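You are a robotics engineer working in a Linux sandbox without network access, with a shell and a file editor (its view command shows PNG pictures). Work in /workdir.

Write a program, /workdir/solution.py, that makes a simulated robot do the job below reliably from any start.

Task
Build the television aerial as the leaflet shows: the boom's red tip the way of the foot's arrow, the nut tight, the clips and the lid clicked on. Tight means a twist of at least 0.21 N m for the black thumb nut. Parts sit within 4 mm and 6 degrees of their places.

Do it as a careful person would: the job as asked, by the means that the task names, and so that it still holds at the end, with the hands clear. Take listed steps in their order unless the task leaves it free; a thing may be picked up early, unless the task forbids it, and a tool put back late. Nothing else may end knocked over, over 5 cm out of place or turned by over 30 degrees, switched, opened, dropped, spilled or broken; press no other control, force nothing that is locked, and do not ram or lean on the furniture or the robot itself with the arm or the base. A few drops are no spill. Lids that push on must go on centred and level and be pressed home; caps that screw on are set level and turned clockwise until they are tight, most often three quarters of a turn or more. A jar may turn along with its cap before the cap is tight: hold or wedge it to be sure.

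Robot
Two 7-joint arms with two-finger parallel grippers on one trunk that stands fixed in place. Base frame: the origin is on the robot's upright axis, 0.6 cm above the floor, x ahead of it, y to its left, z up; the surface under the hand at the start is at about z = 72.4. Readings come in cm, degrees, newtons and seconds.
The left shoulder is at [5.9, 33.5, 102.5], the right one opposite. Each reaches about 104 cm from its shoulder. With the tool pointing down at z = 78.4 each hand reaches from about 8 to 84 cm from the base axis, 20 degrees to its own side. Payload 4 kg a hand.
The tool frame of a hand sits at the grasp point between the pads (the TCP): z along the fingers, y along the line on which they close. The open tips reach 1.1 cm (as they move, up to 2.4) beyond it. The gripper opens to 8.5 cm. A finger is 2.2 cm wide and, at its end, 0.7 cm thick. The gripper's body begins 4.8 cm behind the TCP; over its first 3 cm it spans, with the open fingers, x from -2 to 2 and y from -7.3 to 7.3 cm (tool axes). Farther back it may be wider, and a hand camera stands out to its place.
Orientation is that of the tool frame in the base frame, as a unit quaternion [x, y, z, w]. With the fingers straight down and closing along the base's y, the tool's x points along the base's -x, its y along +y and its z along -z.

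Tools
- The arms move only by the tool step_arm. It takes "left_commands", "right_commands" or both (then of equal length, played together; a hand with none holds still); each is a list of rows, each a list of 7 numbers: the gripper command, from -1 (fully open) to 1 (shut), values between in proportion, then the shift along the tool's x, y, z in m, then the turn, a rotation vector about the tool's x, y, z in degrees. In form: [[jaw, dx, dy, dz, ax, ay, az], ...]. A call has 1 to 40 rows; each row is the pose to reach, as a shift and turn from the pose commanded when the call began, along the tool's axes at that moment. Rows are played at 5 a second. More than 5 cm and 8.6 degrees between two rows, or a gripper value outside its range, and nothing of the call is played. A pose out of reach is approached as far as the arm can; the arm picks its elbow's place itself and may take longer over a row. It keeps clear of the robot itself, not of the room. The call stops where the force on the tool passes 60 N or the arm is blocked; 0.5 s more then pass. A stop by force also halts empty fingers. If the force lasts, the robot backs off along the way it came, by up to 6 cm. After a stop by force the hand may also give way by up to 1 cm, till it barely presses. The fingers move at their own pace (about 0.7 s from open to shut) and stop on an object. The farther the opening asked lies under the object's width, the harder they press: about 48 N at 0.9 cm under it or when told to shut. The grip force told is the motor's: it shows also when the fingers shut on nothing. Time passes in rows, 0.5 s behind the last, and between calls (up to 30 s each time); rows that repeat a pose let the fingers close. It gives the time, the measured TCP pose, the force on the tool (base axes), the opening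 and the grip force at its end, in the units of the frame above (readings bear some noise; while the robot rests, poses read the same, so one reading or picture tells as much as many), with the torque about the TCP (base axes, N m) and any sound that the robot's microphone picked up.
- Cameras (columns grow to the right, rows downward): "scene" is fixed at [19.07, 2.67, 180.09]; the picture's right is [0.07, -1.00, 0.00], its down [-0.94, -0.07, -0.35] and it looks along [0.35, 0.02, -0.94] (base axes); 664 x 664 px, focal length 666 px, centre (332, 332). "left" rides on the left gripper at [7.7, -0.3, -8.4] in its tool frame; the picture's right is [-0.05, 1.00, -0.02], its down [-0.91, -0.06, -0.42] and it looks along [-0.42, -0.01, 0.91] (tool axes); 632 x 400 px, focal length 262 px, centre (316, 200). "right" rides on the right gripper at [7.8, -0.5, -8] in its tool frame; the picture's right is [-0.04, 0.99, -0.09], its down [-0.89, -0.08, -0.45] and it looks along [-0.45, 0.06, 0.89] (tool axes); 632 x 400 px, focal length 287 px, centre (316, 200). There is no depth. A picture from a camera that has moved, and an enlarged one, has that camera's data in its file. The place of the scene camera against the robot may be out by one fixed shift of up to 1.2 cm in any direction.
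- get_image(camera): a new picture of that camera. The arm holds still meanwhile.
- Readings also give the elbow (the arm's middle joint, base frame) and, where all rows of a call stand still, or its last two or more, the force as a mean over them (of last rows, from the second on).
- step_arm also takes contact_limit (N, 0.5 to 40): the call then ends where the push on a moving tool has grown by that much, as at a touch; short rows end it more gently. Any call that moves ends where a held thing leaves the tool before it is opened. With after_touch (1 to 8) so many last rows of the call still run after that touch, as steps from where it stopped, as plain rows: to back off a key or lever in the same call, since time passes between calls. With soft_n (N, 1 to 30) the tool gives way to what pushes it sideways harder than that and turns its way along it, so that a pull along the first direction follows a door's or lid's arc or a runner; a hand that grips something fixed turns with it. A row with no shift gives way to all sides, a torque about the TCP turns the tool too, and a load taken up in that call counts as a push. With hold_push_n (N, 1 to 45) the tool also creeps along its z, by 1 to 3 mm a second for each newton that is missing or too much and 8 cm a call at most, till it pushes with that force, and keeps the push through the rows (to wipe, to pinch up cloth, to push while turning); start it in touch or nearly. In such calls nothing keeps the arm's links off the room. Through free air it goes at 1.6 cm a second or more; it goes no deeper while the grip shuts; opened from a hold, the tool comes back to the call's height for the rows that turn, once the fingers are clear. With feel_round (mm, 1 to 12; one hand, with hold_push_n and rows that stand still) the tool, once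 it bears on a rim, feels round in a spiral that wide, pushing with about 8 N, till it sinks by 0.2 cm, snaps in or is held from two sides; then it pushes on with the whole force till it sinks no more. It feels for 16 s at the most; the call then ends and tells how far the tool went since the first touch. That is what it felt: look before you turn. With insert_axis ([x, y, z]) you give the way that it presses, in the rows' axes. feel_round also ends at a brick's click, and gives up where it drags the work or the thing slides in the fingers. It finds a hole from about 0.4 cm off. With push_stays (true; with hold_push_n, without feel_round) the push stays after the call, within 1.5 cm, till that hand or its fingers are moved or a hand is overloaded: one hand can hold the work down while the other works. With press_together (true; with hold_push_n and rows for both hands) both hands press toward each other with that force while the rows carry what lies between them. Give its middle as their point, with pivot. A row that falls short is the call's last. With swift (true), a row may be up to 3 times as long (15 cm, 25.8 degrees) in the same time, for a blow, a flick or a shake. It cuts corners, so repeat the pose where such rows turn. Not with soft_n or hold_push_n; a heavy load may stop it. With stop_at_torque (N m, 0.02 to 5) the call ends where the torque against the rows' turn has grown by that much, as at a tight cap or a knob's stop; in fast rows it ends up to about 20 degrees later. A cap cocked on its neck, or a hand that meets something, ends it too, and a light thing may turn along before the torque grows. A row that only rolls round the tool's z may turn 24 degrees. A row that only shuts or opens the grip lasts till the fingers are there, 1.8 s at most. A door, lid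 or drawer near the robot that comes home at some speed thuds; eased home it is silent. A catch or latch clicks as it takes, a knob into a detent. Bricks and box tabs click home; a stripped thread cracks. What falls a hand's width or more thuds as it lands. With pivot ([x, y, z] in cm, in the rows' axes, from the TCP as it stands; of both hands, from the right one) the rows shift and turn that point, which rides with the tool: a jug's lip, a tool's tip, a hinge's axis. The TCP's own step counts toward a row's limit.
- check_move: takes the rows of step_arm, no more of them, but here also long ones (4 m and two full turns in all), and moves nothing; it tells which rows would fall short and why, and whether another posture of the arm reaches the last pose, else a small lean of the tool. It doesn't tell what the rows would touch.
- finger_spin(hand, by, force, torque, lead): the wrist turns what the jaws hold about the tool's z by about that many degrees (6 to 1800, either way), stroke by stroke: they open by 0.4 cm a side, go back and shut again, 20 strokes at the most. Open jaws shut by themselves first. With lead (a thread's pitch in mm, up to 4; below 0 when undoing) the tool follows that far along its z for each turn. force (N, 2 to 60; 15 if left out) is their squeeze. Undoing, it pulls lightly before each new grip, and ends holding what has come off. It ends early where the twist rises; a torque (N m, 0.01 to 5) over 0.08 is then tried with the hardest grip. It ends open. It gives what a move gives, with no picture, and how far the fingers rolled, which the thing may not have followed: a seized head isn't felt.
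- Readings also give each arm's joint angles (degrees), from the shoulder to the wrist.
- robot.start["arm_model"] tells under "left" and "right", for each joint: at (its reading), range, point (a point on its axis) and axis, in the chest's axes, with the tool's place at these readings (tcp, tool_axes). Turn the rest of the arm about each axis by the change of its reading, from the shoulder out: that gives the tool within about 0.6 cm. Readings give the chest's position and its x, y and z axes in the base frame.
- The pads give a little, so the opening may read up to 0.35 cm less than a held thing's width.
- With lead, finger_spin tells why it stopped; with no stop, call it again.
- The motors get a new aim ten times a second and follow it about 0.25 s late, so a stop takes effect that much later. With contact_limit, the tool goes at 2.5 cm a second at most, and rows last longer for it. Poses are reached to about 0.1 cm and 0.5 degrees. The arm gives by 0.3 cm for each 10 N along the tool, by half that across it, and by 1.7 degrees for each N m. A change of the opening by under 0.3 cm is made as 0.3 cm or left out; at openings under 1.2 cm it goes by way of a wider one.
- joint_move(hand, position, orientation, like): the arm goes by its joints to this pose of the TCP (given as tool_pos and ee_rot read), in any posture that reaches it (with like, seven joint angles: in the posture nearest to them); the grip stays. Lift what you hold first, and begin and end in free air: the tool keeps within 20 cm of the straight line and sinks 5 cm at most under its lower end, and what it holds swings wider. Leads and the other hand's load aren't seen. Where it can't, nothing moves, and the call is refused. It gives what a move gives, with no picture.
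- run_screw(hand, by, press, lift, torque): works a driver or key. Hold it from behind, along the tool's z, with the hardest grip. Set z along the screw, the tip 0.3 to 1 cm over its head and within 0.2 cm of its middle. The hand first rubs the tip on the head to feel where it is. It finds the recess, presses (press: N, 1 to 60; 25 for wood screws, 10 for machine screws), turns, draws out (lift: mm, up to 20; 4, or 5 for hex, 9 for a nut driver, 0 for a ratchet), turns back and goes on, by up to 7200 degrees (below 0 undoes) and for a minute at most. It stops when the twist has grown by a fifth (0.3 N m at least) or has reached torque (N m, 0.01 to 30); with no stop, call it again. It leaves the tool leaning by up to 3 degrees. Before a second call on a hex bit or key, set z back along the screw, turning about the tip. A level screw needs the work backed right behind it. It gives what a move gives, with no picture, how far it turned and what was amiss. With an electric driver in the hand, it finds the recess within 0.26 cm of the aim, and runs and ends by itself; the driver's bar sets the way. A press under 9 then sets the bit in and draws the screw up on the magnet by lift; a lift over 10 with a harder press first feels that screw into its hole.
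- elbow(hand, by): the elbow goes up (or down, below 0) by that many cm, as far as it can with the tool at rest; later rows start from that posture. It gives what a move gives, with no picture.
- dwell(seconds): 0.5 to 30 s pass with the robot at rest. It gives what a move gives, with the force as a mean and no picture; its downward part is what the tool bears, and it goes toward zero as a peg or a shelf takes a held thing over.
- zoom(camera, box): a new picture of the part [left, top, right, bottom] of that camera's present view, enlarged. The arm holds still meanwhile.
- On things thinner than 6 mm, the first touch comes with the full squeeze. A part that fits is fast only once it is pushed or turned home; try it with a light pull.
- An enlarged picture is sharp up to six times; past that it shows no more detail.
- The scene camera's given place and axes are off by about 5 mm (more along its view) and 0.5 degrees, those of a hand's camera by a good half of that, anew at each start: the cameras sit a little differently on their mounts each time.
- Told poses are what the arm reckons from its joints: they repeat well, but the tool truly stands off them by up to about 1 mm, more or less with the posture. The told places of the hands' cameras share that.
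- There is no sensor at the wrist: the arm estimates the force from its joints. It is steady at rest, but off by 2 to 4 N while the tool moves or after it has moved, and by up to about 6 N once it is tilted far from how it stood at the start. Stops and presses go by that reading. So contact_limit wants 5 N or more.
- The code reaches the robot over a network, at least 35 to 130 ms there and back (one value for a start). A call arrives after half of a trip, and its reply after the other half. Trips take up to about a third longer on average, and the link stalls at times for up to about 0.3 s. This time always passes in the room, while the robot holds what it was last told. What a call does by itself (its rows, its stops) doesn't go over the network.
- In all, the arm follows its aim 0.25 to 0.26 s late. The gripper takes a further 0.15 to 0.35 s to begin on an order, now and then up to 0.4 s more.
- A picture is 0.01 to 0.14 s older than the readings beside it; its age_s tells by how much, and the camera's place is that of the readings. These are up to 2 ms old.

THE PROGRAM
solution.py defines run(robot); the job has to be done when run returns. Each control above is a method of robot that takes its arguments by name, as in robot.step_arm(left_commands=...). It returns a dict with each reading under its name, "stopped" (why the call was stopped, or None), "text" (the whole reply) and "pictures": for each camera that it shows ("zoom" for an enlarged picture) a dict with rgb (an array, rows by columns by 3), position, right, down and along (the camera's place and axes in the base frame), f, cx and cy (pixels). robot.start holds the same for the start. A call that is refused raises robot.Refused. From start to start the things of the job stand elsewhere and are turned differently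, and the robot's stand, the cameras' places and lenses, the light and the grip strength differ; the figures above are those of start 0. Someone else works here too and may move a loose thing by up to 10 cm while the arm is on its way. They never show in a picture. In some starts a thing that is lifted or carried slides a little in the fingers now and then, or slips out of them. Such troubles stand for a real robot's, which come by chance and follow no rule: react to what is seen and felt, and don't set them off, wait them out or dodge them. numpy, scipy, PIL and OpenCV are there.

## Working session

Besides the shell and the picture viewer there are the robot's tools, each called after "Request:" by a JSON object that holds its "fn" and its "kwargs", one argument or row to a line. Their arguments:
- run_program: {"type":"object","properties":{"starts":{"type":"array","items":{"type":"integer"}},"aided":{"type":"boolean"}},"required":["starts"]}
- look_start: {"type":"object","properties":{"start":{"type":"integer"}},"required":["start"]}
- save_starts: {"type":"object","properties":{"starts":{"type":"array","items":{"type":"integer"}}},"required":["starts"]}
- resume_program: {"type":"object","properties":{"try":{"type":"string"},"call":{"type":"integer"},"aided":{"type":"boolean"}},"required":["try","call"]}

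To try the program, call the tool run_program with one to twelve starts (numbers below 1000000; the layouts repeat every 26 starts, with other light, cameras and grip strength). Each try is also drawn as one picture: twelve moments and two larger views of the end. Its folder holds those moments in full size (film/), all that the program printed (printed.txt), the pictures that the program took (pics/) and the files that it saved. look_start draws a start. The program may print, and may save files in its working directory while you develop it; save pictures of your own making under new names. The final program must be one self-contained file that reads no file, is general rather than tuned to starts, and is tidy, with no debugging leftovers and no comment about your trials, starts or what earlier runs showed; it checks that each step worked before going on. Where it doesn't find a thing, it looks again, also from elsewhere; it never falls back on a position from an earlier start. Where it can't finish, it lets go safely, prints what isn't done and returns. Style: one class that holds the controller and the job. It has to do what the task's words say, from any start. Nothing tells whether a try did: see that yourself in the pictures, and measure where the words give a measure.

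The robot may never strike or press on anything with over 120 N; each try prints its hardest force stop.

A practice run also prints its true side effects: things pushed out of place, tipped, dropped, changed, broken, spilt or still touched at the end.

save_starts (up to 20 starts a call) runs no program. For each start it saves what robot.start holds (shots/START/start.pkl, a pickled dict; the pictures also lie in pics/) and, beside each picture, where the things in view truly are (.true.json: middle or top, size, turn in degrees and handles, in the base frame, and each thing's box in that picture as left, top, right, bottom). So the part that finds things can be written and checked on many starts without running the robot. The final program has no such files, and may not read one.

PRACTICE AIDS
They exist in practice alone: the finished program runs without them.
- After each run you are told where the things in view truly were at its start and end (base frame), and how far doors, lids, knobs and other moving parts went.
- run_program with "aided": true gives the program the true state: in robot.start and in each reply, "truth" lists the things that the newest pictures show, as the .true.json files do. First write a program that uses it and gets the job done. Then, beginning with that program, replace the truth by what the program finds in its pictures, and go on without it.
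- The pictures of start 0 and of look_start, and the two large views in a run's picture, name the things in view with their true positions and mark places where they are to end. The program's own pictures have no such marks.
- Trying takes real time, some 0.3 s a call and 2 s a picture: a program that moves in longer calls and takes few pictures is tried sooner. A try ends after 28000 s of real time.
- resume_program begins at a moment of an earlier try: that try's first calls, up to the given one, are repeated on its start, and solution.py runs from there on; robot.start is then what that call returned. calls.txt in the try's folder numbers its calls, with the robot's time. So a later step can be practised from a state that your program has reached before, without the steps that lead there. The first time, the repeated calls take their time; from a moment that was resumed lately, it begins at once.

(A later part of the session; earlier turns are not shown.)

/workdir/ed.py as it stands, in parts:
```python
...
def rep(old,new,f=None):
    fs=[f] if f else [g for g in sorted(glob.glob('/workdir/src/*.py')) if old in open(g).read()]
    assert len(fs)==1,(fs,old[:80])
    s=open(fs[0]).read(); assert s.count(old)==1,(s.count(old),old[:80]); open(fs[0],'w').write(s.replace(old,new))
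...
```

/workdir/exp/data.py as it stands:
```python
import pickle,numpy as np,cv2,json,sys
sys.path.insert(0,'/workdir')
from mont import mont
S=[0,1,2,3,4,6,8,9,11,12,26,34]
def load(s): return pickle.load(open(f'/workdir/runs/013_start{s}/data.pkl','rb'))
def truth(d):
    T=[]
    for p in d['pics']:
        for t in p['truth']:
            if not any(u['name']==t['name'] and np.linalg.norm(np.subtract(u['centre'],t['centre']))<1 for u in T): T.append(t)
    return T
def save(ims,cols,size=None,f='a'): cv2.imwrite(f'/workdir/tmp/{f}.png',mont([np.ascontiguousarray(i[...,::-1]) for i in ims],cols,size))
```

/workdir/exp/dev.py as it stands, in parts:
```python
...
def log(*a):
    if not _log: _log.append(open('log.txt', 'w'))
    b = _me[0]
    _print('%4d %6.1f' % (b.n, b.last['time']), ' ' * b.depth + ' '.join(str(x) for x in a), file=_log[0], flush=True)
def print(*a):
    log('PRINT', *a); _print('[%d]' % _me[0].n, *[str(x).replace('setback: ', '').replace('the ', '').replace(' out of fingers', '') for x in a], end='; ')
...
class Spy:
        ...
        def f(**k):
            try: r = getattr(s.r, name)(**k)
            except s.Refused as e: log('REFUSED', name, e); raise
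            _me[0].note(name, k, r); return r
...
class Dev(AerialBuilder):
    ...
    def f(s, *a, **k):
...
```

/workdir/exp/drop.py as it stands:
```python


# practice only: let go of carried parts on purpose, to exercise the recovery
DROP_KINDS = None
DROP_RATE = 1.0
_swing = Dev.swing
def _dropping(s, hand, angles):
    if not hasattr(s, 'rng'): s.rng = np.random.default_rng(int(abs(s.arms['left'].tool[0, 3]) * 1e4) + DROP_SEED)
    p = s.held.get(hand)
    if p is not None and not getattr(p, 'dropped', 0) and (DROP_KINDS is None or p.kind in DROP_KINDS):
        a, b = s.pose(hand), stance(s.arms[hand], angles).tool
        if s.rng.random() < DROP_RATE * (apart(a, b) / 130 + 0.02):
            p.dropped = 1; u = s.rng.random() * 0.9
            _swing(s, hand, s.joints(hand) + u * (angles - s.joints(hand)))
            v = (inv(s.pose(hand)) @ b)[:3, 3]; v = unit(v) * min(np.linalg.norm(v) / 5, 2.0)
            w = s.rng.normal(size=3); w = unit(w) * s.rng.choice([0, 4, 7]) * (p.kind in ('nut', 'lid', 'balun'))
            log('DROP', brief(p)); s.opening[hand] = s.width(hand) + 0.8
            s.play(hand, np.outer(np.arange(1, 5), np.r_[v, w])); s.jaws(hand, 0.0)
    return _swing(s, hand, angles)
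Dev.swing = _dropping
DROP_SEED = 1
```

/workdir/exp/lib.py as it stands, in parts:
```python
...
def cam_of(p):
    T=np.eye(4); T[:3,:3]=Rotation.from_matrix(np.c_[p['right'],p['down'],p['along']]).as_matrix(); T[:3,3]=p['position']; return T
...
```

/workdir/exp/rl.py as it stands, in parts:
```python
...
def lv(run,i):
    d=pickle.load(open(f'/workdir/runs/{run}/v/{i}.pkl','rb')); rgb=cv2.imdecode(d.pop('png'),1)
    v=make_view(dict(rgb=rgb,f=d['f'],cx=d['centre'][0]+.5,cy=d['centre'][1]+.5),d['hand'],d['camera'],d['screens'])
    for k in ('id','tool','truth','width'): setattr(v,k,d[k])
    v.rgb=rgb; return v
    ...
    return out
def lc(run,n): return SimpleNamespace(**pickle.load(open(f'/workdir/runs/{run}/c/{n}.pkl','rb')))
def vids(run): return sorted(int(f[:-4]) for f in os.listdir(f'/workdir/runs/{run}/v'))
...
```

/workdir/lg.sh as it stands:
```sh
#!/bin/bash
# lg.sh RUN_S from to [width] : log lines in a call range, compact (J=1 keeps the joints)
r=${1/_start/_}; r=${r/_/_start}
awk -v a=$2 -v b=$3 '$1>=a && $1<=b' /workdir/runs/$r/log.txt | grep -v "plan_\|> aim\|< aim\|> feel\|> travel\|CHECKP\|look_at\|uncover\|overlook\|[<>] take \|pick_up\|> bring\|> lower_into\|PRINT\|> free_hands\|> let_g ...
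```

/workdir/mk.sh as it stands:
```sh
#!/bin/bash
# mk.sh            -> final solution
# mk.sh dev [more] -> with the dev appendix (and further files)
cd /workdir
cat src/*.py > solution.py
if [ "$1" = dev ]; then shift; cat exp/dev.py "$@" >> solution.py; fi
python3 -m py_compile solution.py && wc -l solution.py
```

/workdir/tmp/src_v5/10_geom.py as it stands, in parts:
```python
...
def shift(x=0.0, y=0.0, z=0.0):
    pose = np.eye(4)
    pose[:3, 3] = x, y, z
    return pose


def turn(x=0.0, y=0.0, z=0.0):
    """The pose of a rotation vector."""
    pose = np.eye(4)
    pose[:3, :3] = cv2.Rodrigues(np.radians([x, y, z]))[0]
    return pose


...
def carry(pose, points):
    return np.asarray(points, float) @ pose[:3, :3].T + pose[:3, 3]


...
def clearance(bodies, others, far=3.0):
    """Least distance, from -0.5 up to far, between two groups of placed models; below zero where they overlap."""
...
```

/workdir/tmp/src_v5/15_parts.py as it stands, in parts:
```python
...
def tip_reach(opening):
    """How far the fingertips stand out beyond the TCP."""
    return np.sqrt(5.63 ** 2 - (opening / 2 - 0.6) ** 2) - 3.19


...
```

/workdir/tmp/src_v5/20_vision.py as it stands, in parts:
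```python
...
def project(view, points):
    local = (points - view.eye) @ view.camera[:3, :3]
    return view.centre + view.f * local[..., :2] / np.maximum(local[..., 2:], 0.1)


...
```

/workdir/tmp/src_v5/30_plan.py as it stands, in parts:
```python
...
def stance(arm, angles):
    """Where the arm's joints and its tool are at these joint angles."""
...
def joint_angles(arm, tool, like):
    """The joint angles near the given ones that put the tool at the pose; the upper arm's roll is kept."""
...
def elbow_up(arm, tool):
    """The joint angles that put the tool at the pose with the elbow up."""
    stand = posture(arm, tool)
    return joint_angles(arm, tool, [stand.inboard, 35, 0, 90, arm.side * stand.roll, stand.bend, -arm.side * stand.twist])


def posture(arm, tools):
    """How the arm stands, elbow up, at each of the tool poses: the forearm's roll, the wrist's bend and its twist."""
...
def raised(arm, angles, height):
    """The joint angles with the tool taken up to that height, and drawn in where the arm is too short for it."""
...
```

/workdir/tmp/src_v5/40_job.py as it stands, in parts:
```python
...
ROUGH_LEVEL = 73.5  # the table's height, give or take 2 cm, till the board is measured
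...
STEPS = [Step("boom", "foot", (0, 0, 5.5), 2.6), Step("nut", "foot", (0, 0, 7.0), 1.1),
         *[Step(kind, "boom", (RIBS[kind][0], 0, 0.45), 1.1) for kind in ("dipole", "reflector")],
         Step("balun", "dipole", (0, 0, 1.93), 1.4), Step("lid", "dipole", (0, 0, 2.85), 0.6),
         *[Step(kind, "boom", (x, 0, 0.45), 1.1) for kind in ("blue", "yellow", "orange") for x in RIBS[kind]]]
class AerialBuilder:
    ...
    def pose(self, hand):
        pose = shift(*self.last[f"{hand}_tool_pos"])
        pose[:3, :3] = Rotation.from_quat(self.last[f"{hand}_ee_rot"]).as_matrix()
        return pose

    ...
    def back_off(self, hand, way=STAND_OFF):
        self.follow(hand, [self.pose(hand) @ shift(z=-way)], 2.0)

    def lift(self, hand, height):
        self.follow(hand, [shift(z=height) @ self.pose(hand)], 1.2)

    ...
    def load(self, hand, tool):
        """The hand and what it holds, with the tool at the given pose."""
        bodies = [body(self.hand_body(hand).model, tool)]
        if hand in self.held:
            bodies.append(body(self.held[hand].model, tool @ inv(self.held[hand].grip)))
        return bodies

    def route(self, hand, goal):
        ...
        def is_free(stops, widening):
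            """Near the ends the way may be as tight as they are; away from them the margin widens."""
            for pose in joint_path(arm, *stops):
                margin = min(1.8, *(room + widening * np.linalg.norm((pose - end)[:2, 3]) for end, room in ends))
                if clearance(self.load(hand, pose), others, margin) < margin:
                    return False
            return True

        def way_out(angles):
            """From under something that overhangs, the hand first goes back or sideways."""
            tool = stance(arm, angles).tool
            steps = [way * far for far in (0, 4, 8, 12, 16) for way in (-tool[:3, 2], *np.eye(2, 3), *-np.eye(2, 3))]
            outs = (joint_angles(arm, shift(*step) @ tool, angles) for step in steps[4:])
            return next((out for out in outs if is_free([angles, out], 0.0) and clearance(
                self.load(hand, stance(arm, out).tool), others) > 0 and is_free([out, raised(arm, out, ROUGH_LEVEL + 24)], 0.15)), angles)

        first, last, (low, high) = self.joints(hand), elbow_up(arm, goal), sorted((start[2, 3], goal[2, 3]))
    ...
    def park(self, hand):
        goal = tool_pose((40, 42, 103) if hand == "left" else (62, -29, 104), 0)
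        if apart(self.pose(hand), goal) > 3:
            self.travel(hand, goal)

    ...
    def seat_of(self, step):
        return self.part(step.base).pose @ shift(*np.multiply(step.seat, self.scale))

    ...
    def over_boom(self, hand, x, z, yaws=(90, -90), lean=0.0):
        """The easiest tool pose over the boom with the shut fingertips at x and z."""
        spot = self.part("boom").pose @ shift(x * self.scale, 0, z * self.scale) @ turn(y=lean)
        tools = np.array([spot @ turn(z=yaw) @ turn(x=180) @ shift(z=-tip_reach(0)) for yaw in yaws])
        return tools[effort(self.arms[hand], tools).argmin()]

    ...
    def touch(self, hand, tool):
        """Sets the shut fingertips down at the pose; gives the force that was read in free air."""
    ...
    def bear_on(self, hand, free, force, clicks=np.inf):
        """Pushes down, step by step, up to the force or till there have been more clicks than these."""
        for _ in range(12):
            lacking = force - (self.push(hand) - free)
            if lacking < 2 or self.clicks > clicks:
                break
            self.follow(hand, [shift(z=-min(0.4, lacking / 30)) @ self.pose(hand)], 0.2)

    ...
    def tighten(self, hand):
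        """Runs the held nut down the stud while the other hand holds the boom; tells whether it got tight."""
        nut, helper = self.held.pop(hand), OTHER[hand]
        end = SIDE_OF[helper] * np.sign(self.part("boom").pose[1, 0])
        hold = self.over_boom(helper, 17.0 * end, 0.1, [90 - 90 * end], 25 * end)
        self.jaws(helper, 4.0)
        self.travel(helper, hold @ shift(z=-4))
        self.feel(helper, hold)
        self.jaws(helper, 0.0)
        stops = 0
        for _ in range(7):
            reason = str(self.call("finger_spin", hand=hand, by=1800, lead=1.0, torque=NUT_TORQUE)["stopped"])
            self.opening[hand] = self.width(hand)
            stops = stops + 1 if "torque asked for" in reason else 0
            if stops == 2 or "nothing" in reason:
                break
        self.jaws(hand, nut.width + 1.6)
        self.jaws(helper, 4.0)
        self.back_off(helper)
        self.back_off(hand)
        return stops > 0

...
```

```bash
cd /workdir && grep -n "carry_foot" runs/026_start71/log.txt | head; n=$(grep "> carry_foot" runs/026_start71/log.txt | head -1 | awk '{print $1}'); ./lg.sh 026_71 $n $((n+32)) 170
```

```text
115: 112  116.5   > carry_foot P(52.88 6.30 73.03 y-148.9 t0.1) P(52.88 6.30 73.03 y95.5 t0.0) P(44.16 3.00 72.23 y95.5 t0.0)
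112 . l 6 T(34.49 9.18 81.93 y-84 l-0,-0) F [-0.8,-1.5,0.0] w 2.63 g 0.0 
112 > carry_foot P(52.88 6.30 73.03 y-148.9 t0.1) P(52.88 6.30 73.03 y95.5 t0.0) P(44.16 3.00 72.23 y95.5 t0.0)
113 . joint l 0 T(73.02 13.79 84.15 y31 l8,5) F [0.2,-0.8,1.0] w 2.63 g 0.1 
113 > inspect left footP(74.01 14.35 72.79 y-149.4 t0.2)
114 . l 2 T(73.05 13.75 84.20 y31 l9,5) F [-0.6,-0.6,0.2] w 8.47 g 0.0 
116 refit footP(73.95 14.31 72.74 y-149.4 t0.1) sc 0.81 sc 0.81 n530 mv [-0.06 -0.04 -0.05] 0.2
116 > close_on left footP(73.95 14.31 72.74 y-149.4 t0.1) 21 1.50
117 . l 2 T(73.05 13.75 84.19 y31 l9,5) F [-0.6,-0.6,0.3] w 3.81 g 0.0 
118 . l 17 {6.0} T(74.00 14.37 77.68 y31 l9,5) F [0.2,-1.5,0.0] w 3.81 g 0.0 
119 . l 2 T(74.01 14.35 77.67 y31 l9,5) F [-0.1,-1.9,0.3] w 2.29 g 83.3 
119 > hold_board right [T(74.01 14.34 78.97 y31 l8,5) P(73.95 14.31 74.04 y-149.4 t0.1) T(68.75 12.34 78.97 y31 l8,5) P(68.68 12.31 74.04 y-149.3 t0.1)..]
119 > touch right T(60.88 -19.39 75.44 y6 l0,-0)
120 . r 2 T(62.03 -28.97 104.02 y0 l-0,0) F [1.2,-0.6,-2.2] w 0.0 g 62.7 
121 . joint r 0 T(60.86 -19.39 77.90 y5 l0,-0) F [0.9,1.6,-0.1] w 0.0 g 62.2 
122 . r 1 T(60.96 -19.34 76.46 y5 l-0,0) F [1.1,2.5,-1.4] w 0.0 g 62.2 
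123 . r 10 {6.0} T(60.87 -19.37 75.28 y6 l0,0) F [-0.3,1.3,4.1] w 0.0 g 73.3 
123 < touch -1.40
123 > bear_on right -1.40 22.00
124 . r 5 T(60.87 -19.37 75.28 y6 l0,0) F [-2.4,0.6,9.5] w 0.0 g 73.5 
125 . r 5 T(60.88 -19.37 75.27 y6 l0,0) F [-5.6,-0.1,18.0] w 0.0 g 73.4 
126 . r 1 T(60.88 -19.37 75.27 y6 l0,0) F [-6.3,-0.4,19.6] w 0.0 g 73.8 
126 < hold_board True
127 . l 25 T(52.56 6.70 77.61 y30 l8,5) F [1.8,1.0,-24.6] w 2.29 g 83.5 
128 . l 25 T(44.08 2.86 79.07 y-84 l-0,-9) F [-1.9,-0.5,-36.5] w 2.29 g 84.0 
129 . l 14 {8.0} T(44.03 2.95 76.93 y-84 l1,-9) F [0.1,-3.2,-30.3] w 2.29 g 83.9 STOP row 11: touch 
130 . l 2 T(43.67 3.05 76.49 y-85 l1,-10) F [-1.3,-0.7,-0.4] w 3.51 g 0.0 
131 . l 6 T(43.81 4.10 83.02 y-84 l1,-10) F [-1.6,-2.0,-1.4] w 3.51 g 0.1 
132 . r 6 T(61.04 -19.33 81.85 y6 l0,0) F [1.4,0.5,-0.8] w 0.0 g 61.8 
133 . l 2 T(43.80 4.08 83.01 y-85 l1,-10) F [-1.6,-1.9,-1.4] w 8.47 g 0.0 
135 refit_aerial sc 0.86 n526 mv [-0.03 -0.45 0.12] 0.1 []
135 > install boom@0
135 > place_foot
135 > fetch boom P(44.13 2.55 77.53 y95.4 t0.1)
136 . joint r 0 T(61.99 -29.01 104.07 y-0 l0,0) F [1.3,2.3,-2.4] w 0.0 g 62.7 
137 . joint l 0 T(34.20 12.32 81.94 y-84 l0,-0) F [-0.1,-1.6,0.1] w 8.47 g 0.2 
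137 > inspect left boomP(34.55 9.08 72.65 y95.6 t0.2)
139 refit boomP(34.56 9.08 72.26 y95.6 t0.3) sc 0.90 sc 0.90 n350 mv [ 0.01 -0. -0.39] 0.2
139 > close_on left boomP(34.56 9.08 72.26 y95.6 t0.3) 404 1.50
140 . l 2 T(34.20 12.24 81.94 y-84 l0,-0) F [0.0,-1.8,-0.2] w 2.92 g 0.1 
141 . l 18 {6.0} T(34.21 12.32 74.95 y-84 l0,0) F [0.0,-1.1,-0.5] w 2.92 g 0.1 
142 . l 2 T(34.22 12.30 74.97 y-84 l0,-0) F [-0.2,-1.4,-1.0] w 1.44 g 83.5 
143 . l 11 {10.0} T(34.20 12.30 79.01 y-84 l0,0) F [0.8,-0.6,-0.3] w 1.44 g 83.6 
143 < fetch left
143 > seat left boom@0
144 . joint l 0 T(34.13 12.33 84.51 y-84 l0,-0) F [0.8,0.4,-0.8] w 1.44 g 83.2 
```

```bash
cd /workdir/exp && cat lib.py | head -30; cat > leaf.py <<'E'
from rl import *
ims=[]
for run in sys.argv[1:]:
    run=run.replace('_','_start')
    cs=sorted(int(f[:-4]) for f in os.listdir(f'/workdir/runs/{run}/c'))
    c=lc(run,cs[-1]); b=c.board
    P=b.pose@shift(b.half[0]+2,0,-1.3)@turn(y=17)
    g=np.stack(np.meshgrid([1.0],np.arange(30,-30,-0.06),np.arange(30,0,-0.06),indexing='ij'),-1)[0].swapaxes(0,1)
    pts=carry(P,g); best=None
    for i in vids(run)[:26]:
        v=lv(run,i); px=project(v,pts[::20,::20]); ok=((px>0)&(px<v.rgb.shape[1::-1])).all(-1).mean()
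        if best is None or ok>best[0]: best=(ok,i,v)
    v=best[2]; im=cv2.remap(v.rgb,project(v,pts).astype('f4'),None,cv2.INTER_LINEAR); print(run,best[:2])
    ims.append(im)
save(ims,1)
E
python3 leaf.py 026_65
```

```text
import glob,time
from data import *
for f in sorted(glob.glob('/workdir/src/*.py')): exec(compile(open(f).read(),f,'exec'))
np.set_printoptions(precision=2,suppress=True,linewidth=170)
def cam_of(p):
    T=np.eye(4); T[:3,:3]=Rotation.from_matrix(np.c_[p['right'],p['down'],p['along']]).as_matrix(); T[:3,3]=p['position']; return T
def tool_of(p):
    T=np.eye(4); T[:3,3],T[:3,:3]=p['pose']; return T
def view_of(p,C=np.eye(4),screen=True):
    v=make_view(p,p['hand'],cam_of(p)@C,[body(hand_model(round(p['width'],1),False),tool_of(p))] if screen else []); v.rgb=p['rgb']; return v
def draw(v,items,k=1,crop=None):
    im=cv2.resize(v.rgb if hasattr(v,'rgb') else np.clip(np.exp(v.tone)-25,0,255).astype('u1'),None,fx=k,fy=k,interpolation=cv2.INTER_CUBIC); A=[]
    for m,T in items:
        P=outline(m,T,v)[0]
        for u in (project(v,P)+.5)*k-.5: cv2.circle(im,(int(u[0]*16),int(u[1]*16)),16,(255,0,255),-1,cv2.LINE_AA,4); A.append(u)
    if crop and A:
        c=(np.min(A,0)+np.max(A,0))/2; x=int(np.clip(c[0]-crop[0]/2,0,max(0,im.shape[1]-crop[0]))); y=int(np.clip(c[1]-crop[1]/2,0,max(0,im.shape[0]-crop[1]))); im=im[y:y+crop[1],x:x+crop[0]]
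    return im
def calib(d,h):
    ps=[p for p in d['pics'] if p['tag']=='fingers' and p['hand']==h]
    pairs=[(pad_model(p['width']),view_of(p,screen=False)) for p in ps]
    T=tool_of(ps[1]); r=fit(pairs,T,.3,.3,pivot=carry(inv(T),pairs[0][1].eye))
    cam=pairs[1][1].camera
    return inv(cam)@T@inv(r.pose)@cam,r,pairs
def upgrade(*things):
    for t in things:
        for m in (getattr(t,'model',None),getattr(t,'floor',None)):
            if m is not None and not hasattr(m,'low'): m.low,m.high=m.points.min(0),m.points.max(0); m.middle=(m.low+m.high)/2
026_start65 (np.float64(0.4352), 58)
```

```bash
cd /workdir && ls shots | tr '\n' ' '; ls shots/0 shots/0/pics runs/026_start65 runs/026_start65/film; ls runs/026_start65/pics | head -5; python3 -c "
from PIL import Image
import glob
for f in sorted(glob.glob('runs/026_start65/film/*')): print(f, Image.open(f).size)" | tail -4
```

```text
0 1 10 11 12 2 3 4 5 52 53 54 55 56 57 58 59 6 60 61 62 63 64 7 78 79 8 80 81 82 83 84 9 runs/026_start65:
c
calls.txt
f
film
film.png
log.txt
pics
printed.txt
solution.py
v

runs/026_start65/film:
00_0s.png
01_28s.png
02_61s.png
03_107s.png
04_155s.png
05_197s.png
06_278s.png
07_512s.png
08_721s.png
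09_889s.png
10_1153s.png
11_1268s.png

shots/0:
pics
start.pkl

shots/0/pics:
000_left.json
000_left.png
000_left.true.json
000_right.json
000_right.png
000_right.true.json
000_scene.json
000_scene.png
000_scene.true.json
000_left.json
000_left.png
000_right.json
000_right.png
000_scene.json
runs/026_start65/film/08_721s.png (640, 400)
runs/026_start65/film/09_889s.png (640, 400)
runs/026_start65/film/10_1153s.png (640, 400)
runs/026_start65/film/11_1268s.png (640, 400)
```

View /workdir/tmp/a.png

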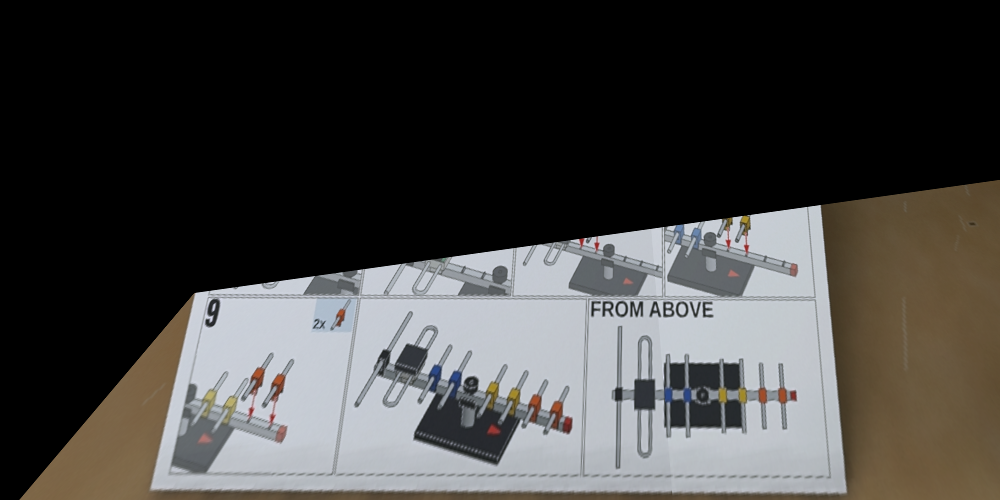

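```bash
cd /workdir/exp && cat > leaf.py <<'E'
from rl import *
import json
from PIL import Image
ims=[]
for run in sys.argv[1:]:
    run=run.replace('_','_start')
    cs=sorted(int(f[:-4]) for f in os.listdir(f'/workdir/runs/{run}/c'))
    c=lc(run,cs[-1]); b=c.board
    P=b.pose@shift(b.half[0]+2,0,-1.3)@turn(y=22)
    g=np.stack(np.meshgrid([2.0],np.arange(28,-28,-0.14),np.arange(36,0,-0.14),indexing='ij'),-1)[0].swapaxes(0,1)
    pts=carry(P,g); out=np.zeros((*pts.shape[:2],3),'u1'); V=[]
    for cam in ('scene','left','right'):
        j=json.load(open(f'/workdir/runs/{run}/pics/000_{cam}.json')); rgb=np.array(Image.open(f'/workdir/runs/{run}/pics/000_{cam}.png').convert('RGB'))
        j=j.get('camera',j) if isinstance(j.get('camera'),dict) else j
        try: T=cam_of(j)
        except KeyError: print(j); raise
        V.append(SimpleNamespace(rgb=rgb,eye=T[:3,3],camera=T,f=j['f'],centre=np.r_[j['cx'],j['cy']]))
    V=V[:1]
    best=max((lv(run,i) for i in vids(run)[6:16]),key=lambda v:((lambda px:((px>0)&(px<v.rgb.shape[1::-1])).all(-1).mean())(project(v,pts[::10,::10]))))
    ims.append(cv2.remap(V[0].rgb,project(V[0],pts).astype('f4'),None,cv2.INTER_CUBIC))
    ims[-1]=np.vstack([ims[-1],cv2.remap(best.rgb,project(best,pts).astype('f4'),None,cv2.INTER_LINEAR)[-110:]])
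save(ims,4)
E
python3 leaf.py 023_40 023_41 023_42 026_69 026_70 026_71 026_72 026_73 026_74 024_49 026_76 024_51
```

```text
(no output)
```

View /workdir/tmp/a.png

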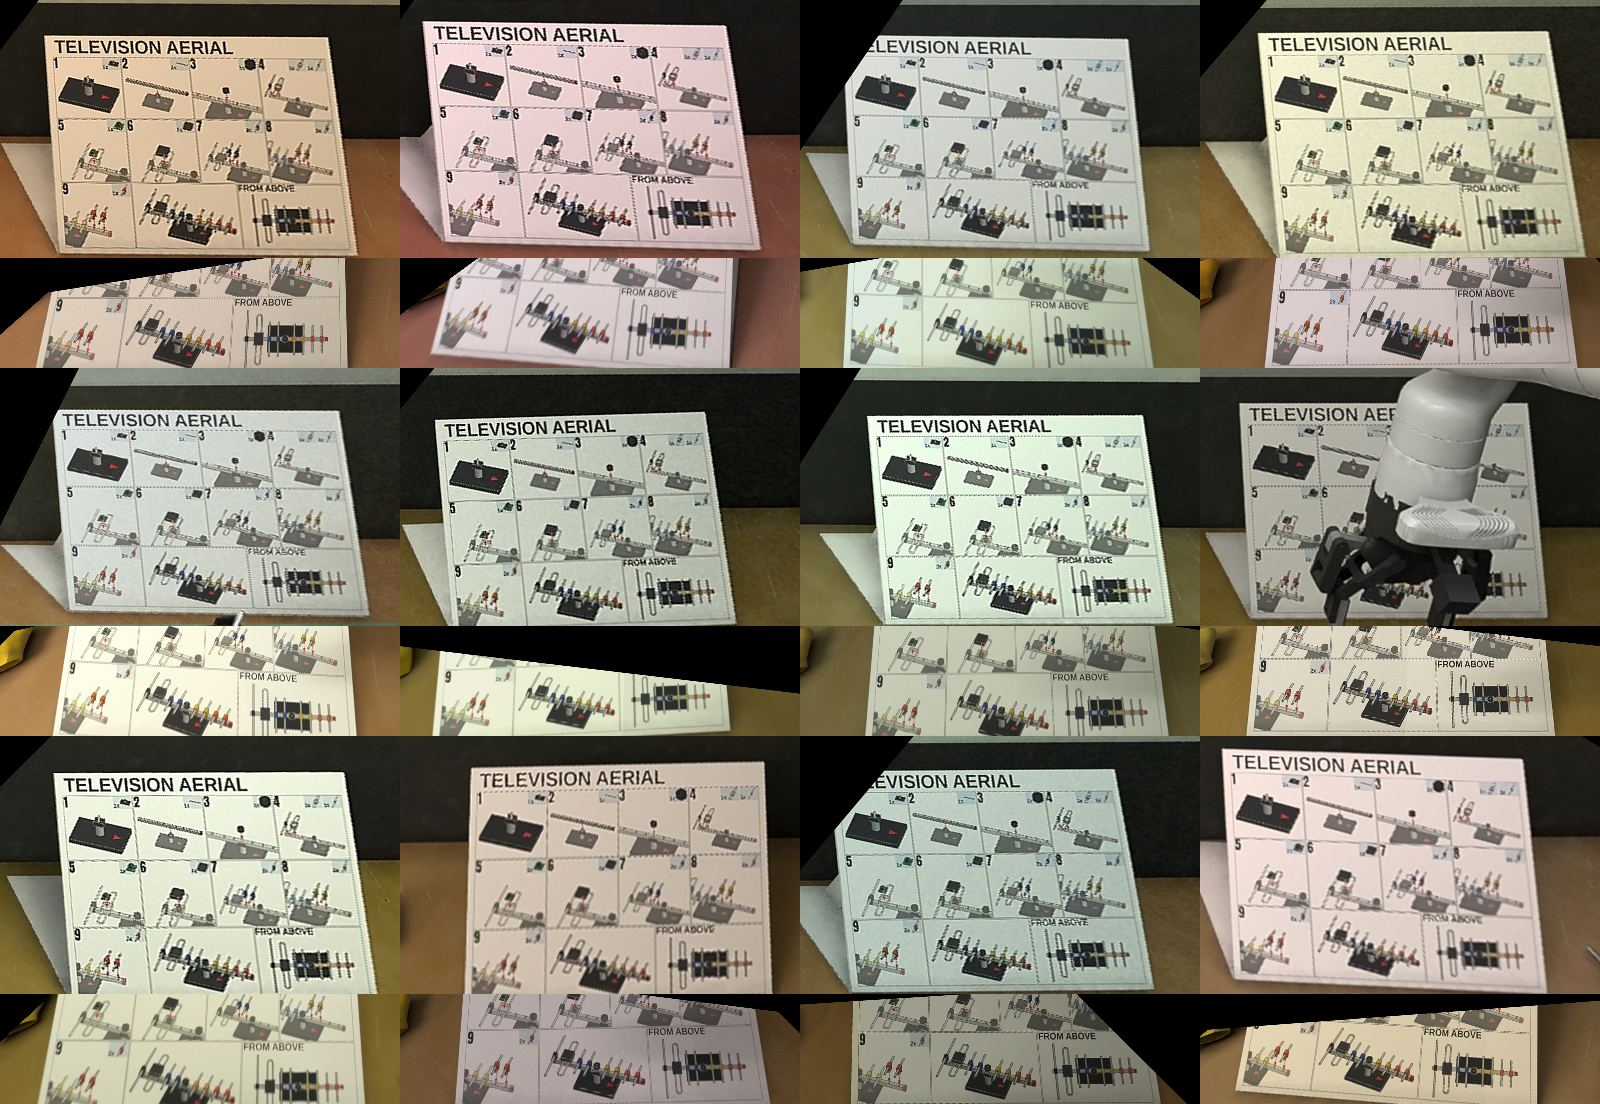

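```bash
cd /workdir && for r in runs/026_start*; do awk '/> install balun/{p=1} /> install lid/{p=0} p' $r/log.txt | grep -c heard | tr '\n' ' '; done; echo; awk '/> install balun/{p=1} /> install lid/{p=0} p' runs/026_start72/log.txt | awk '{print $1}' | sed -n '1p;$p' | tr '\n' ' '; n=$(grep "> seat .* balun" runs/026_start72/log.txt | head -1 | awk '{print $1}'); ./lg.sh 026_72 $n $((n+14)) 150
```

```text
0 0 0 0 0 0 0 0 0 
286 306 295 . l 11 {10.0} T(57.45 31.33 80.21 y-14 l0,-0) F [-0.3,0.1,-2.3] w 1.45 g 70.6 
295 < fetch left
295 > seat left balun@0
296 . joint l 0 T(57.48 31.33 86.17 y-14 l0,-0) F [-0.2,0.6,-0.9] w 1.45 g 70.2 
297 . joint l 0 T(39.54 -9.39 86.14 y-85 l-0,-1) F [2.1,1.1,0.2] w 1.45 g 70.5 
299 refit_held balunP(39.53 -9.59 83.18 y95.3 t0.5) sc 0.86 n216 mv [-0.01 -0.13 0.16] 0.2 sc 0.86 n216 mv [-0.01 -0.2 0.35] 2.7 
299 refit_aerial sc 0.80 n775 mv [-0.2 0.07 0.04] 0.3 []
299 refit dipoleP(39.43 -9.37 78.07 y95.4 t0.2) True sc 0.79 n412 mv [0. 0.01 0.01] 0.4 
300 . l 1 T(39.57 -9.15 84.90 y-85 l-0,-1) F [0.6,0.1,0.3] w 1.45 g 70.7 
301 . l 14 {7.0} T(39.46 -9.17 83.25 y-85 l0,-0) F [-0.8,0.4,2.2] w 1.45 g 70.1 STOP row 12: touch 
301 < bring [left balunP(39.46 -9.36 80.29 y95.4 t0.4)]
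302 . l 2 T(39.46 -9.17 83.25 y-85 l0,-0) F [-0.7,0.4,1.6] w 2.11 g 0.1 
303 . l 6 T(39.45 -9.10 89.82 y-85 l0,-0) F [-0.2,0.9,-1.4] w 2.11 g 0.1 
303 > check_seated left balunP(39.46 -9.36 80.29 y95.4 t0.4) balun@0 0.40
304 . l 2 T(39.45 -9.10 89.78 y-85 l0,-0) F [-0.3,1.0,-1.5] w 8.51 g 0.1 
306 refit_aerial sc 0.83 n1133 mv [-0.02 -0.03 0.02] 0.1 []
306 refit dipoleP(39.40 -9.41 78.12 y95.5 t0.3) True sc 0.79 n550 mv [-0.01 -0.01 0.04] 0.2 
306 refit balunP(39.42 -9.33 80.25 y95.4 t0.7) True sc 0.77 n314 mv [0.01 0.08 0.25] 0.7 
306 > install lid@0
306 > place_foot
306 > fetch lid P(39.41 -9.40 80.89 y95.5 t0.3)
307 . joint l 0 T(67.03 32.74 81.99 y27 l2,1) F [-0.3,-0.1,0.1] w 8.51 g 0.1 
307 > inspect left lidP(67.31 32.87 72.89 y117.3 t1.9)
309 refit lidP(67.32 32.86 73.06 y117.7 t0.2) sc 0.88 sc 0.88 n136 mv [ 0.01 -0.02 0.17] 1.8 sc 0.55 n226 mv [ 0.01 0. -0.13] 0.2
309 > close_on left lidP(67.32 32.86 73.06 y117.7 t0.2) 74 1.50
```

```bash
cd /workdir && for s in 74 72; do grep "finge" runs/026_start$s/log.txt | grep "\. finge" | sed -E 's/ +/ /g; s/ J \[.*E \[[^]]*\]//' | cut -c1-330; echo; done
```

```text
 177 309.1 . finge r 0 {'by': 1800, 'lead': 1.0, 'torque': 0.45} T(36.66 3.25 84.45 y-158 l0,0) F [-2.0, -1.0, -0.3] Tz 0.19 w 4.09 g 0.1 ['fingers rolled: 920.0', 'strokes: 6']
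 178 369.3 . finge r 0 {'by': 1800, 'lead': 1.0, 'torque': 0.45} T(36.61 3.20 84.43 y-158 l-0,0) F [-1.6, -0.8, -1.1] Tz 0.13 w 4.09 g 0.1 ['fingers rolled: 720.0', 'strokes: 5']
 179 429.4 . finge r 0 {'by': 1800, 'lead': 1.0, 'torque': 0.45} T(36.69 3.24 84.31 y-159 l0,-0) F [-0.5, -1.6, 0.7] Tz 0.2 w 4.09 g 0.0 ['fingers rolled: 720.0', 'strokes: 5']
 180 458.8 . finge r 0 {'by': 1800, 'lead': 1.0, 'torque': 0.45} T(36.76 3.26 84.74 y-86 l-0,-0) F [-0.5, -0.9, 1.5] Tz 0.14 w 0.0 g 72.6 STOP the grip shut on nothing ['fingers rolled: 143.0', 'strokes: 2']
 202 524.3 . finge l 0 {'by': 1800, 'lead': 1.0, 'torque': 0.45} T(36.66 3.11 83.34 y179 l-0,0) F [0.7, -0.3, 1.2] Tz -0.07 w 3.96 g 0.0 STOP the twist at the wrist rose to the torque asked for ['fingers rolled: 151.0', 'strokes: 3']
 203 537.3 . finge l 0 {'by': 1800, 'lead': 1.0, 'torque': 0.45} T(36.77 3.19 83.37 y157 l0,0) F [0.2, 0.4, 1.6] Tz -0.01 w 3.96 g 0.1 STOP the twist at the wrist rose to the torque asked for ['fingers rolled: 10.0', 'strokes: 2']

 191 341.0 . finge r 0 {'by': 1800, 'lead': 1.0, 'torque': 0.45} T(38.14 2.97 82.29 y-160 l0,0) F [-0.1, -0.2, -0.1] Tz -0.04 w 3.93 g 0.0 ['fingers rolled: 930.0', 'strokes: 6']
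 192 401.9 . finge r 0 {'by': 1800, 'lead': 1.0, 'torque': 0.45} T(38.25 2.98 82.20 y-160 l-0,0) F [-0.3, 0.5, 0.1] Tz -0.03 w 3.93 g 0.1 ['fingers rolled: 720.0', 'strokes: 5']
 193 441.9 . finge r 0 {'by': 1800, 'lead': 1.0, 'torque': 0.45} T(38.28 2.98 82.17 y-64 l0,-0) F [0.3, -1.2, 0.6] Tz 0.07 w 3.93 g 0.0 STOP the twist at the wrist rose to the torque asked for ['fingers rolled: 321.0', 'strokes: 4']
 194 454.9 . finge r 0 {'by': 1800, 'lead': 1.0, 'torque': 0.45} T(38.30 3.01 82.19 y-74 l0,-0) F [0.7, -1.1, 0.9] Tz 0.12 w 3.93 g 0.1 STOP the twist at the wrist rose to the torque asked for ['fingers rolled: 7.0', 'strokes: 2']
```

```bash
cd /workdir && cat > tmp/e1.py <<'E'
import sys; sys.path.insert(0,'/workdir')
from ed import *
rep('''    stand = posture(arm, tool)
    return joint_angles(arm, tool, [stand.inboard, 35, 0, 90, arm.side * stand.roll, stand.bend, -arm.side * stand.twist])
''','''    stand = posture(arm, tool)
    rough = [stand.inboard, 35, 0, 90, arm.side * stand.roll, stand.bend, -arm.side * stand.twist]
    return joint_angles(arm, tool, rough)
''')
rep('''            outs = (joint_angles(arm, shift(*step) @ tool, angles) for step in steps[4:])
            return next((out for out in outs if is_free([angles, out], 0.0) and clearance(
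                self.load(hand, stance(arm, out).tool), others) > 0 and is_free([out, raised(arm, out, ROUGH_LEVEL + 24)], 0.15)), angles)
''','''            for step in steps[4:]:
                out = joint_angles(arm, shift(*step) @ tool, angles)
                if (is_free([angles, out], 0.0) and clearance(self.load(hand, stance(arm, out).tool), others) > 0
                        and is_free([out, raised(arm, out, ROUGH_LEVEL + 24)], 0.15)):
                    return out
            return angles
''')
rep('''        stops = 0
        for _ in range(7):''','''        stops, level = 0, self.seat_of(STEPS[1])[2, 3] + 0.8 + tip_reach(nut.width)
        for _ in range(7):''')
rep('''            if stops == 2 or "nothing" in reason:
                break
''','''            if stops == 2 or "nothing" in reason:
                break
            self.lift(hand, level - self.pose(hand)[2, 3])
''')
E
python3 tmp/e1.py && ./mk.sh dev && awk 'length>120{print FILENAME": "FNR}' src/*.py; python3 -m pyflakes --version; cd exp; OMP_NUM_THREADS=1 timeout 500 python3 dry.py 100 113 | tail -5; cat fuzz.py
```

```text
1917 solution.py
the aerial is built
100 stage 15 calls 348 t 974 cpu 18 lim 0
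the aerial is built
113 stage 15 calls 350 t 961 cpu 15 lim 0
"""planner fuzz: a part is dropped somewhere on its way. fuzz.py from to [near]"""
from dry import *
from builtins import print
import dry, lib
SETS=[0,1,2,3,4,8,9,11,26]
def case(seed,near=None):
    g=np.random.default_rng(seed); s=SETS[g.integers(len(SETS))]; r,b=setup(s); k=int(g.integers(len(STEPS)))
    os.makedirs(f'/workdir/tmp/dry/f{seed%2}',exist_ok=True); os.chdir(f'/workdir/tmp/dry/f{seed%2}')
    foot=b.part('foot'); foot.pose=b.site; foot.built=True
    for st in STEPS[:k]:
        p=next(p for p in b.parts if p.kind==st.kind and not p.built); p.pose=b.seat_of(st); p.built=True
    st=STEPS[k]; p=next(p for p in b.parts if p.kind==st.kind and not p.built); seat=b.seat_of(st); start=p.pose
    b.parts=[q for q in b.parts if q is p or q.built or q.kind!=p.kind and clearance([q],[b.building_room(8)])>0]
    u=g.random(); near=g.random()<.5 if near is None else near
    for _ in range(999):
        ways=resting_ways(p.kind,True); w=int(g.integers(len(ways))); R=turn(z=g.uniform(0,360) if p.kind!='boom' else 90+g.normal()*15)@ways[w][0]
        uu=1 if near else g.random()
        c=start[:3,3]*(1-uu)+seat[:3,3]*uu+g.normal(size=3)*3; P=shift(*c)@R@shift(*-p.model.middle); pts=carry(P,p.model.points)
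        z=max(ground_level(b.board,q) for q in pts); onfoot=(np.abs(carry(inv(b.site),c)[:2])<np.array([8.4,5.4])*b.scale).all()
        if onfoot: z=b.site[2,3]+1.2*b.scale
        p.pose=shift(z=z-pts[:,2].min())@P
        if clearance([p],b.obstacles(p))>-.05: break
    return r,b,p,st,f'{seed} set{s} {brief(st)} way{w} at {carry(inv(b.site),c)[:2].round(1)} yaw {wrap(heading(R[:3,1])-90):.0f} foot{int(onfoot)}'
if __name__=='__main__':
    out=[]; lib.print=out.append
    for seed in (range(int(sys.argv[1]),int(sys.argv[2]),2) if sys.argv[1]!='-' else map(int,sys.argv[2:])):
        r,b,p,st,d=case(seed); out.clear(); b.skip=0; t=time.time(); lib.TRIES=4
        ok=b.persist(b.install,st)
        print('OK  ' if ok else 'FAIL',d,'cpu %.0f'%(time.time()-t),'lim',getattr(r,'lim',0),len(out),list(dict.fromkeys(o[9:] for o in out)),flush=True)
python3.13: No module named pyflakes
```

```bash
cd /workdir && for r in runs/02[0-6]_start*; do [ -f $r/log.txt ] || continue; grep -q DROP $r/log.txt && continue; grep -B1 "RAISE.*slipped" $r/log.txt | grep -v "^--" | sed -E 's/ +/ /g; s/ J \[.*E \[[^]]*\]//; s/ F \[.*//; s/slipped out.*//' | paste - - | sed "s|^|$(basename $r)|" | cut -c1-130; done; ls -d runs/02[0-6]_start* | wc -l
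```

```text
020_start8 301 622.6 . joint l 0 T(54.87 7.18 87.41 y-61 l0,-1)	 301 622.6 RAISE the balun 
020_start8 400 788.2 . joint r 0 T(51.67 2.18 88.42 y3 l-3,42)	 400 788.2 RAISE the blue 
023_start22 160 198.5 . joint r 0 T(59.75 -14.84 86.40 y15 l0,0)	 160 198.5 RAISE the nut 
023_start22 369 728.0 . joint l 0 T(74.39 24.83 90.46 y-87 l-0,-0)	 369 728.0 RAISE the lid 
023_start25 156 203.8 . step_ l 11 {'contact_limit': 10.0} T(33.33 10.57 77.68 y-92 l0,-0)	 156 203.8 RAISE the boom 
023_start25 328 711.6 . joint l 0 T(53.36 0.24 86.70 y-39 l-0,-1)	 328 711.6 RAISE the balun 
023_start40 303 657.0 . step_ l 11 {'contact_limit': 10.0} T(75.39 8.46 80.64 y-7 l11,-3)	 303 657.0 RAISE the lid 
023_start42 325 687.7 . joint r 0 T(58.55 -23.86 82.74 y-6 l-1,-0)	 325 687.7 RAISE the blue 
023_start42 395 789.0 . joint l 0 T(56.08 -2.00 92.11 y-2 l-2,-41)	 395 789.0 RAISE the blue 
023_start43 211 532.2 . joint l 0 T(46.08 -8.54 88.65 y-7 l0,-0)	 211 532.2 RAISE the reflector 
023_start43 280 631.8 . joint l 0 T(57.33 6.48 89.49 y7 l-1,-1)	 280 631.8 RAISE the lid 
024_start45 298 680.8 . step_ l 11 {'contact_limit': 10.0} T(72.49 38.84 78.68 y-46 l-1,-1)	 298 680.8 RAISE the lid 
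024_start46 177 238.9 . joint r 0 T(43.92 1.74 84.85 y42 l-0,-0)	 177 238.9 RAISE the nut 
024_start49 308 679.3 . joint l 0 T(58.49 8.46 90.11 y-43 l-7,7)	 308 679.3 RAISE the lid 
024_start49 338 710.3 . joint l 0 T(52.36 2.63 90.52 y-23 l1,0)	 338 710.3 RAISE the lid 
024_start51 421 906.4 . joint r 0 T(62.08 -4.49 83.60 y155 l19,41)	 421 906.4 RAISE the blue 
024_start51 608 1213.4 . step_ r 15 T(63.01 -5.57 91.32 y170 l17,36)	 608 1213.4 RAISE the orange 
026_start47 340 674.2 . joint l 0 T(64.76 18.41 90.45 y64 l-1,-0)	 340 674.2 RAISE the lid 
026_start72 230 522.5 . joint l 0 T(48.89 -6.85 88.01 y6 l-0,-0)	 230 522.5 RAISE the reflector 
026_start74 497 1090.9 . joint r 0 T(55.31 -28.27 79.95 y-58 l-9,-5)	 497 1090.9 RAISE the orange 
54
```

```bash
cd /workdir && cat > exp/balun.py <<'E'


# practice only: does the balun take a press?
_install = Dev.install
def _pressing(s, step):
    _install(s, step)
    if step.kind == 'balun' and s.n % 3 == 0:
        hand = 'right'; s.park('left')
        s.bear_on(hand, s.touch(hand, s.over_boom(hand, -12.8, 0.45 + 1.93 + 1.5)), 18.0)
        log('BALUN PRESSED', s.clicks); s.back_off(hand, 7.5)
Dev.install = _pressing
E
./mk.sh dev exp/drop.py exp/balun.py
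```

```text
1949 solution.py
```

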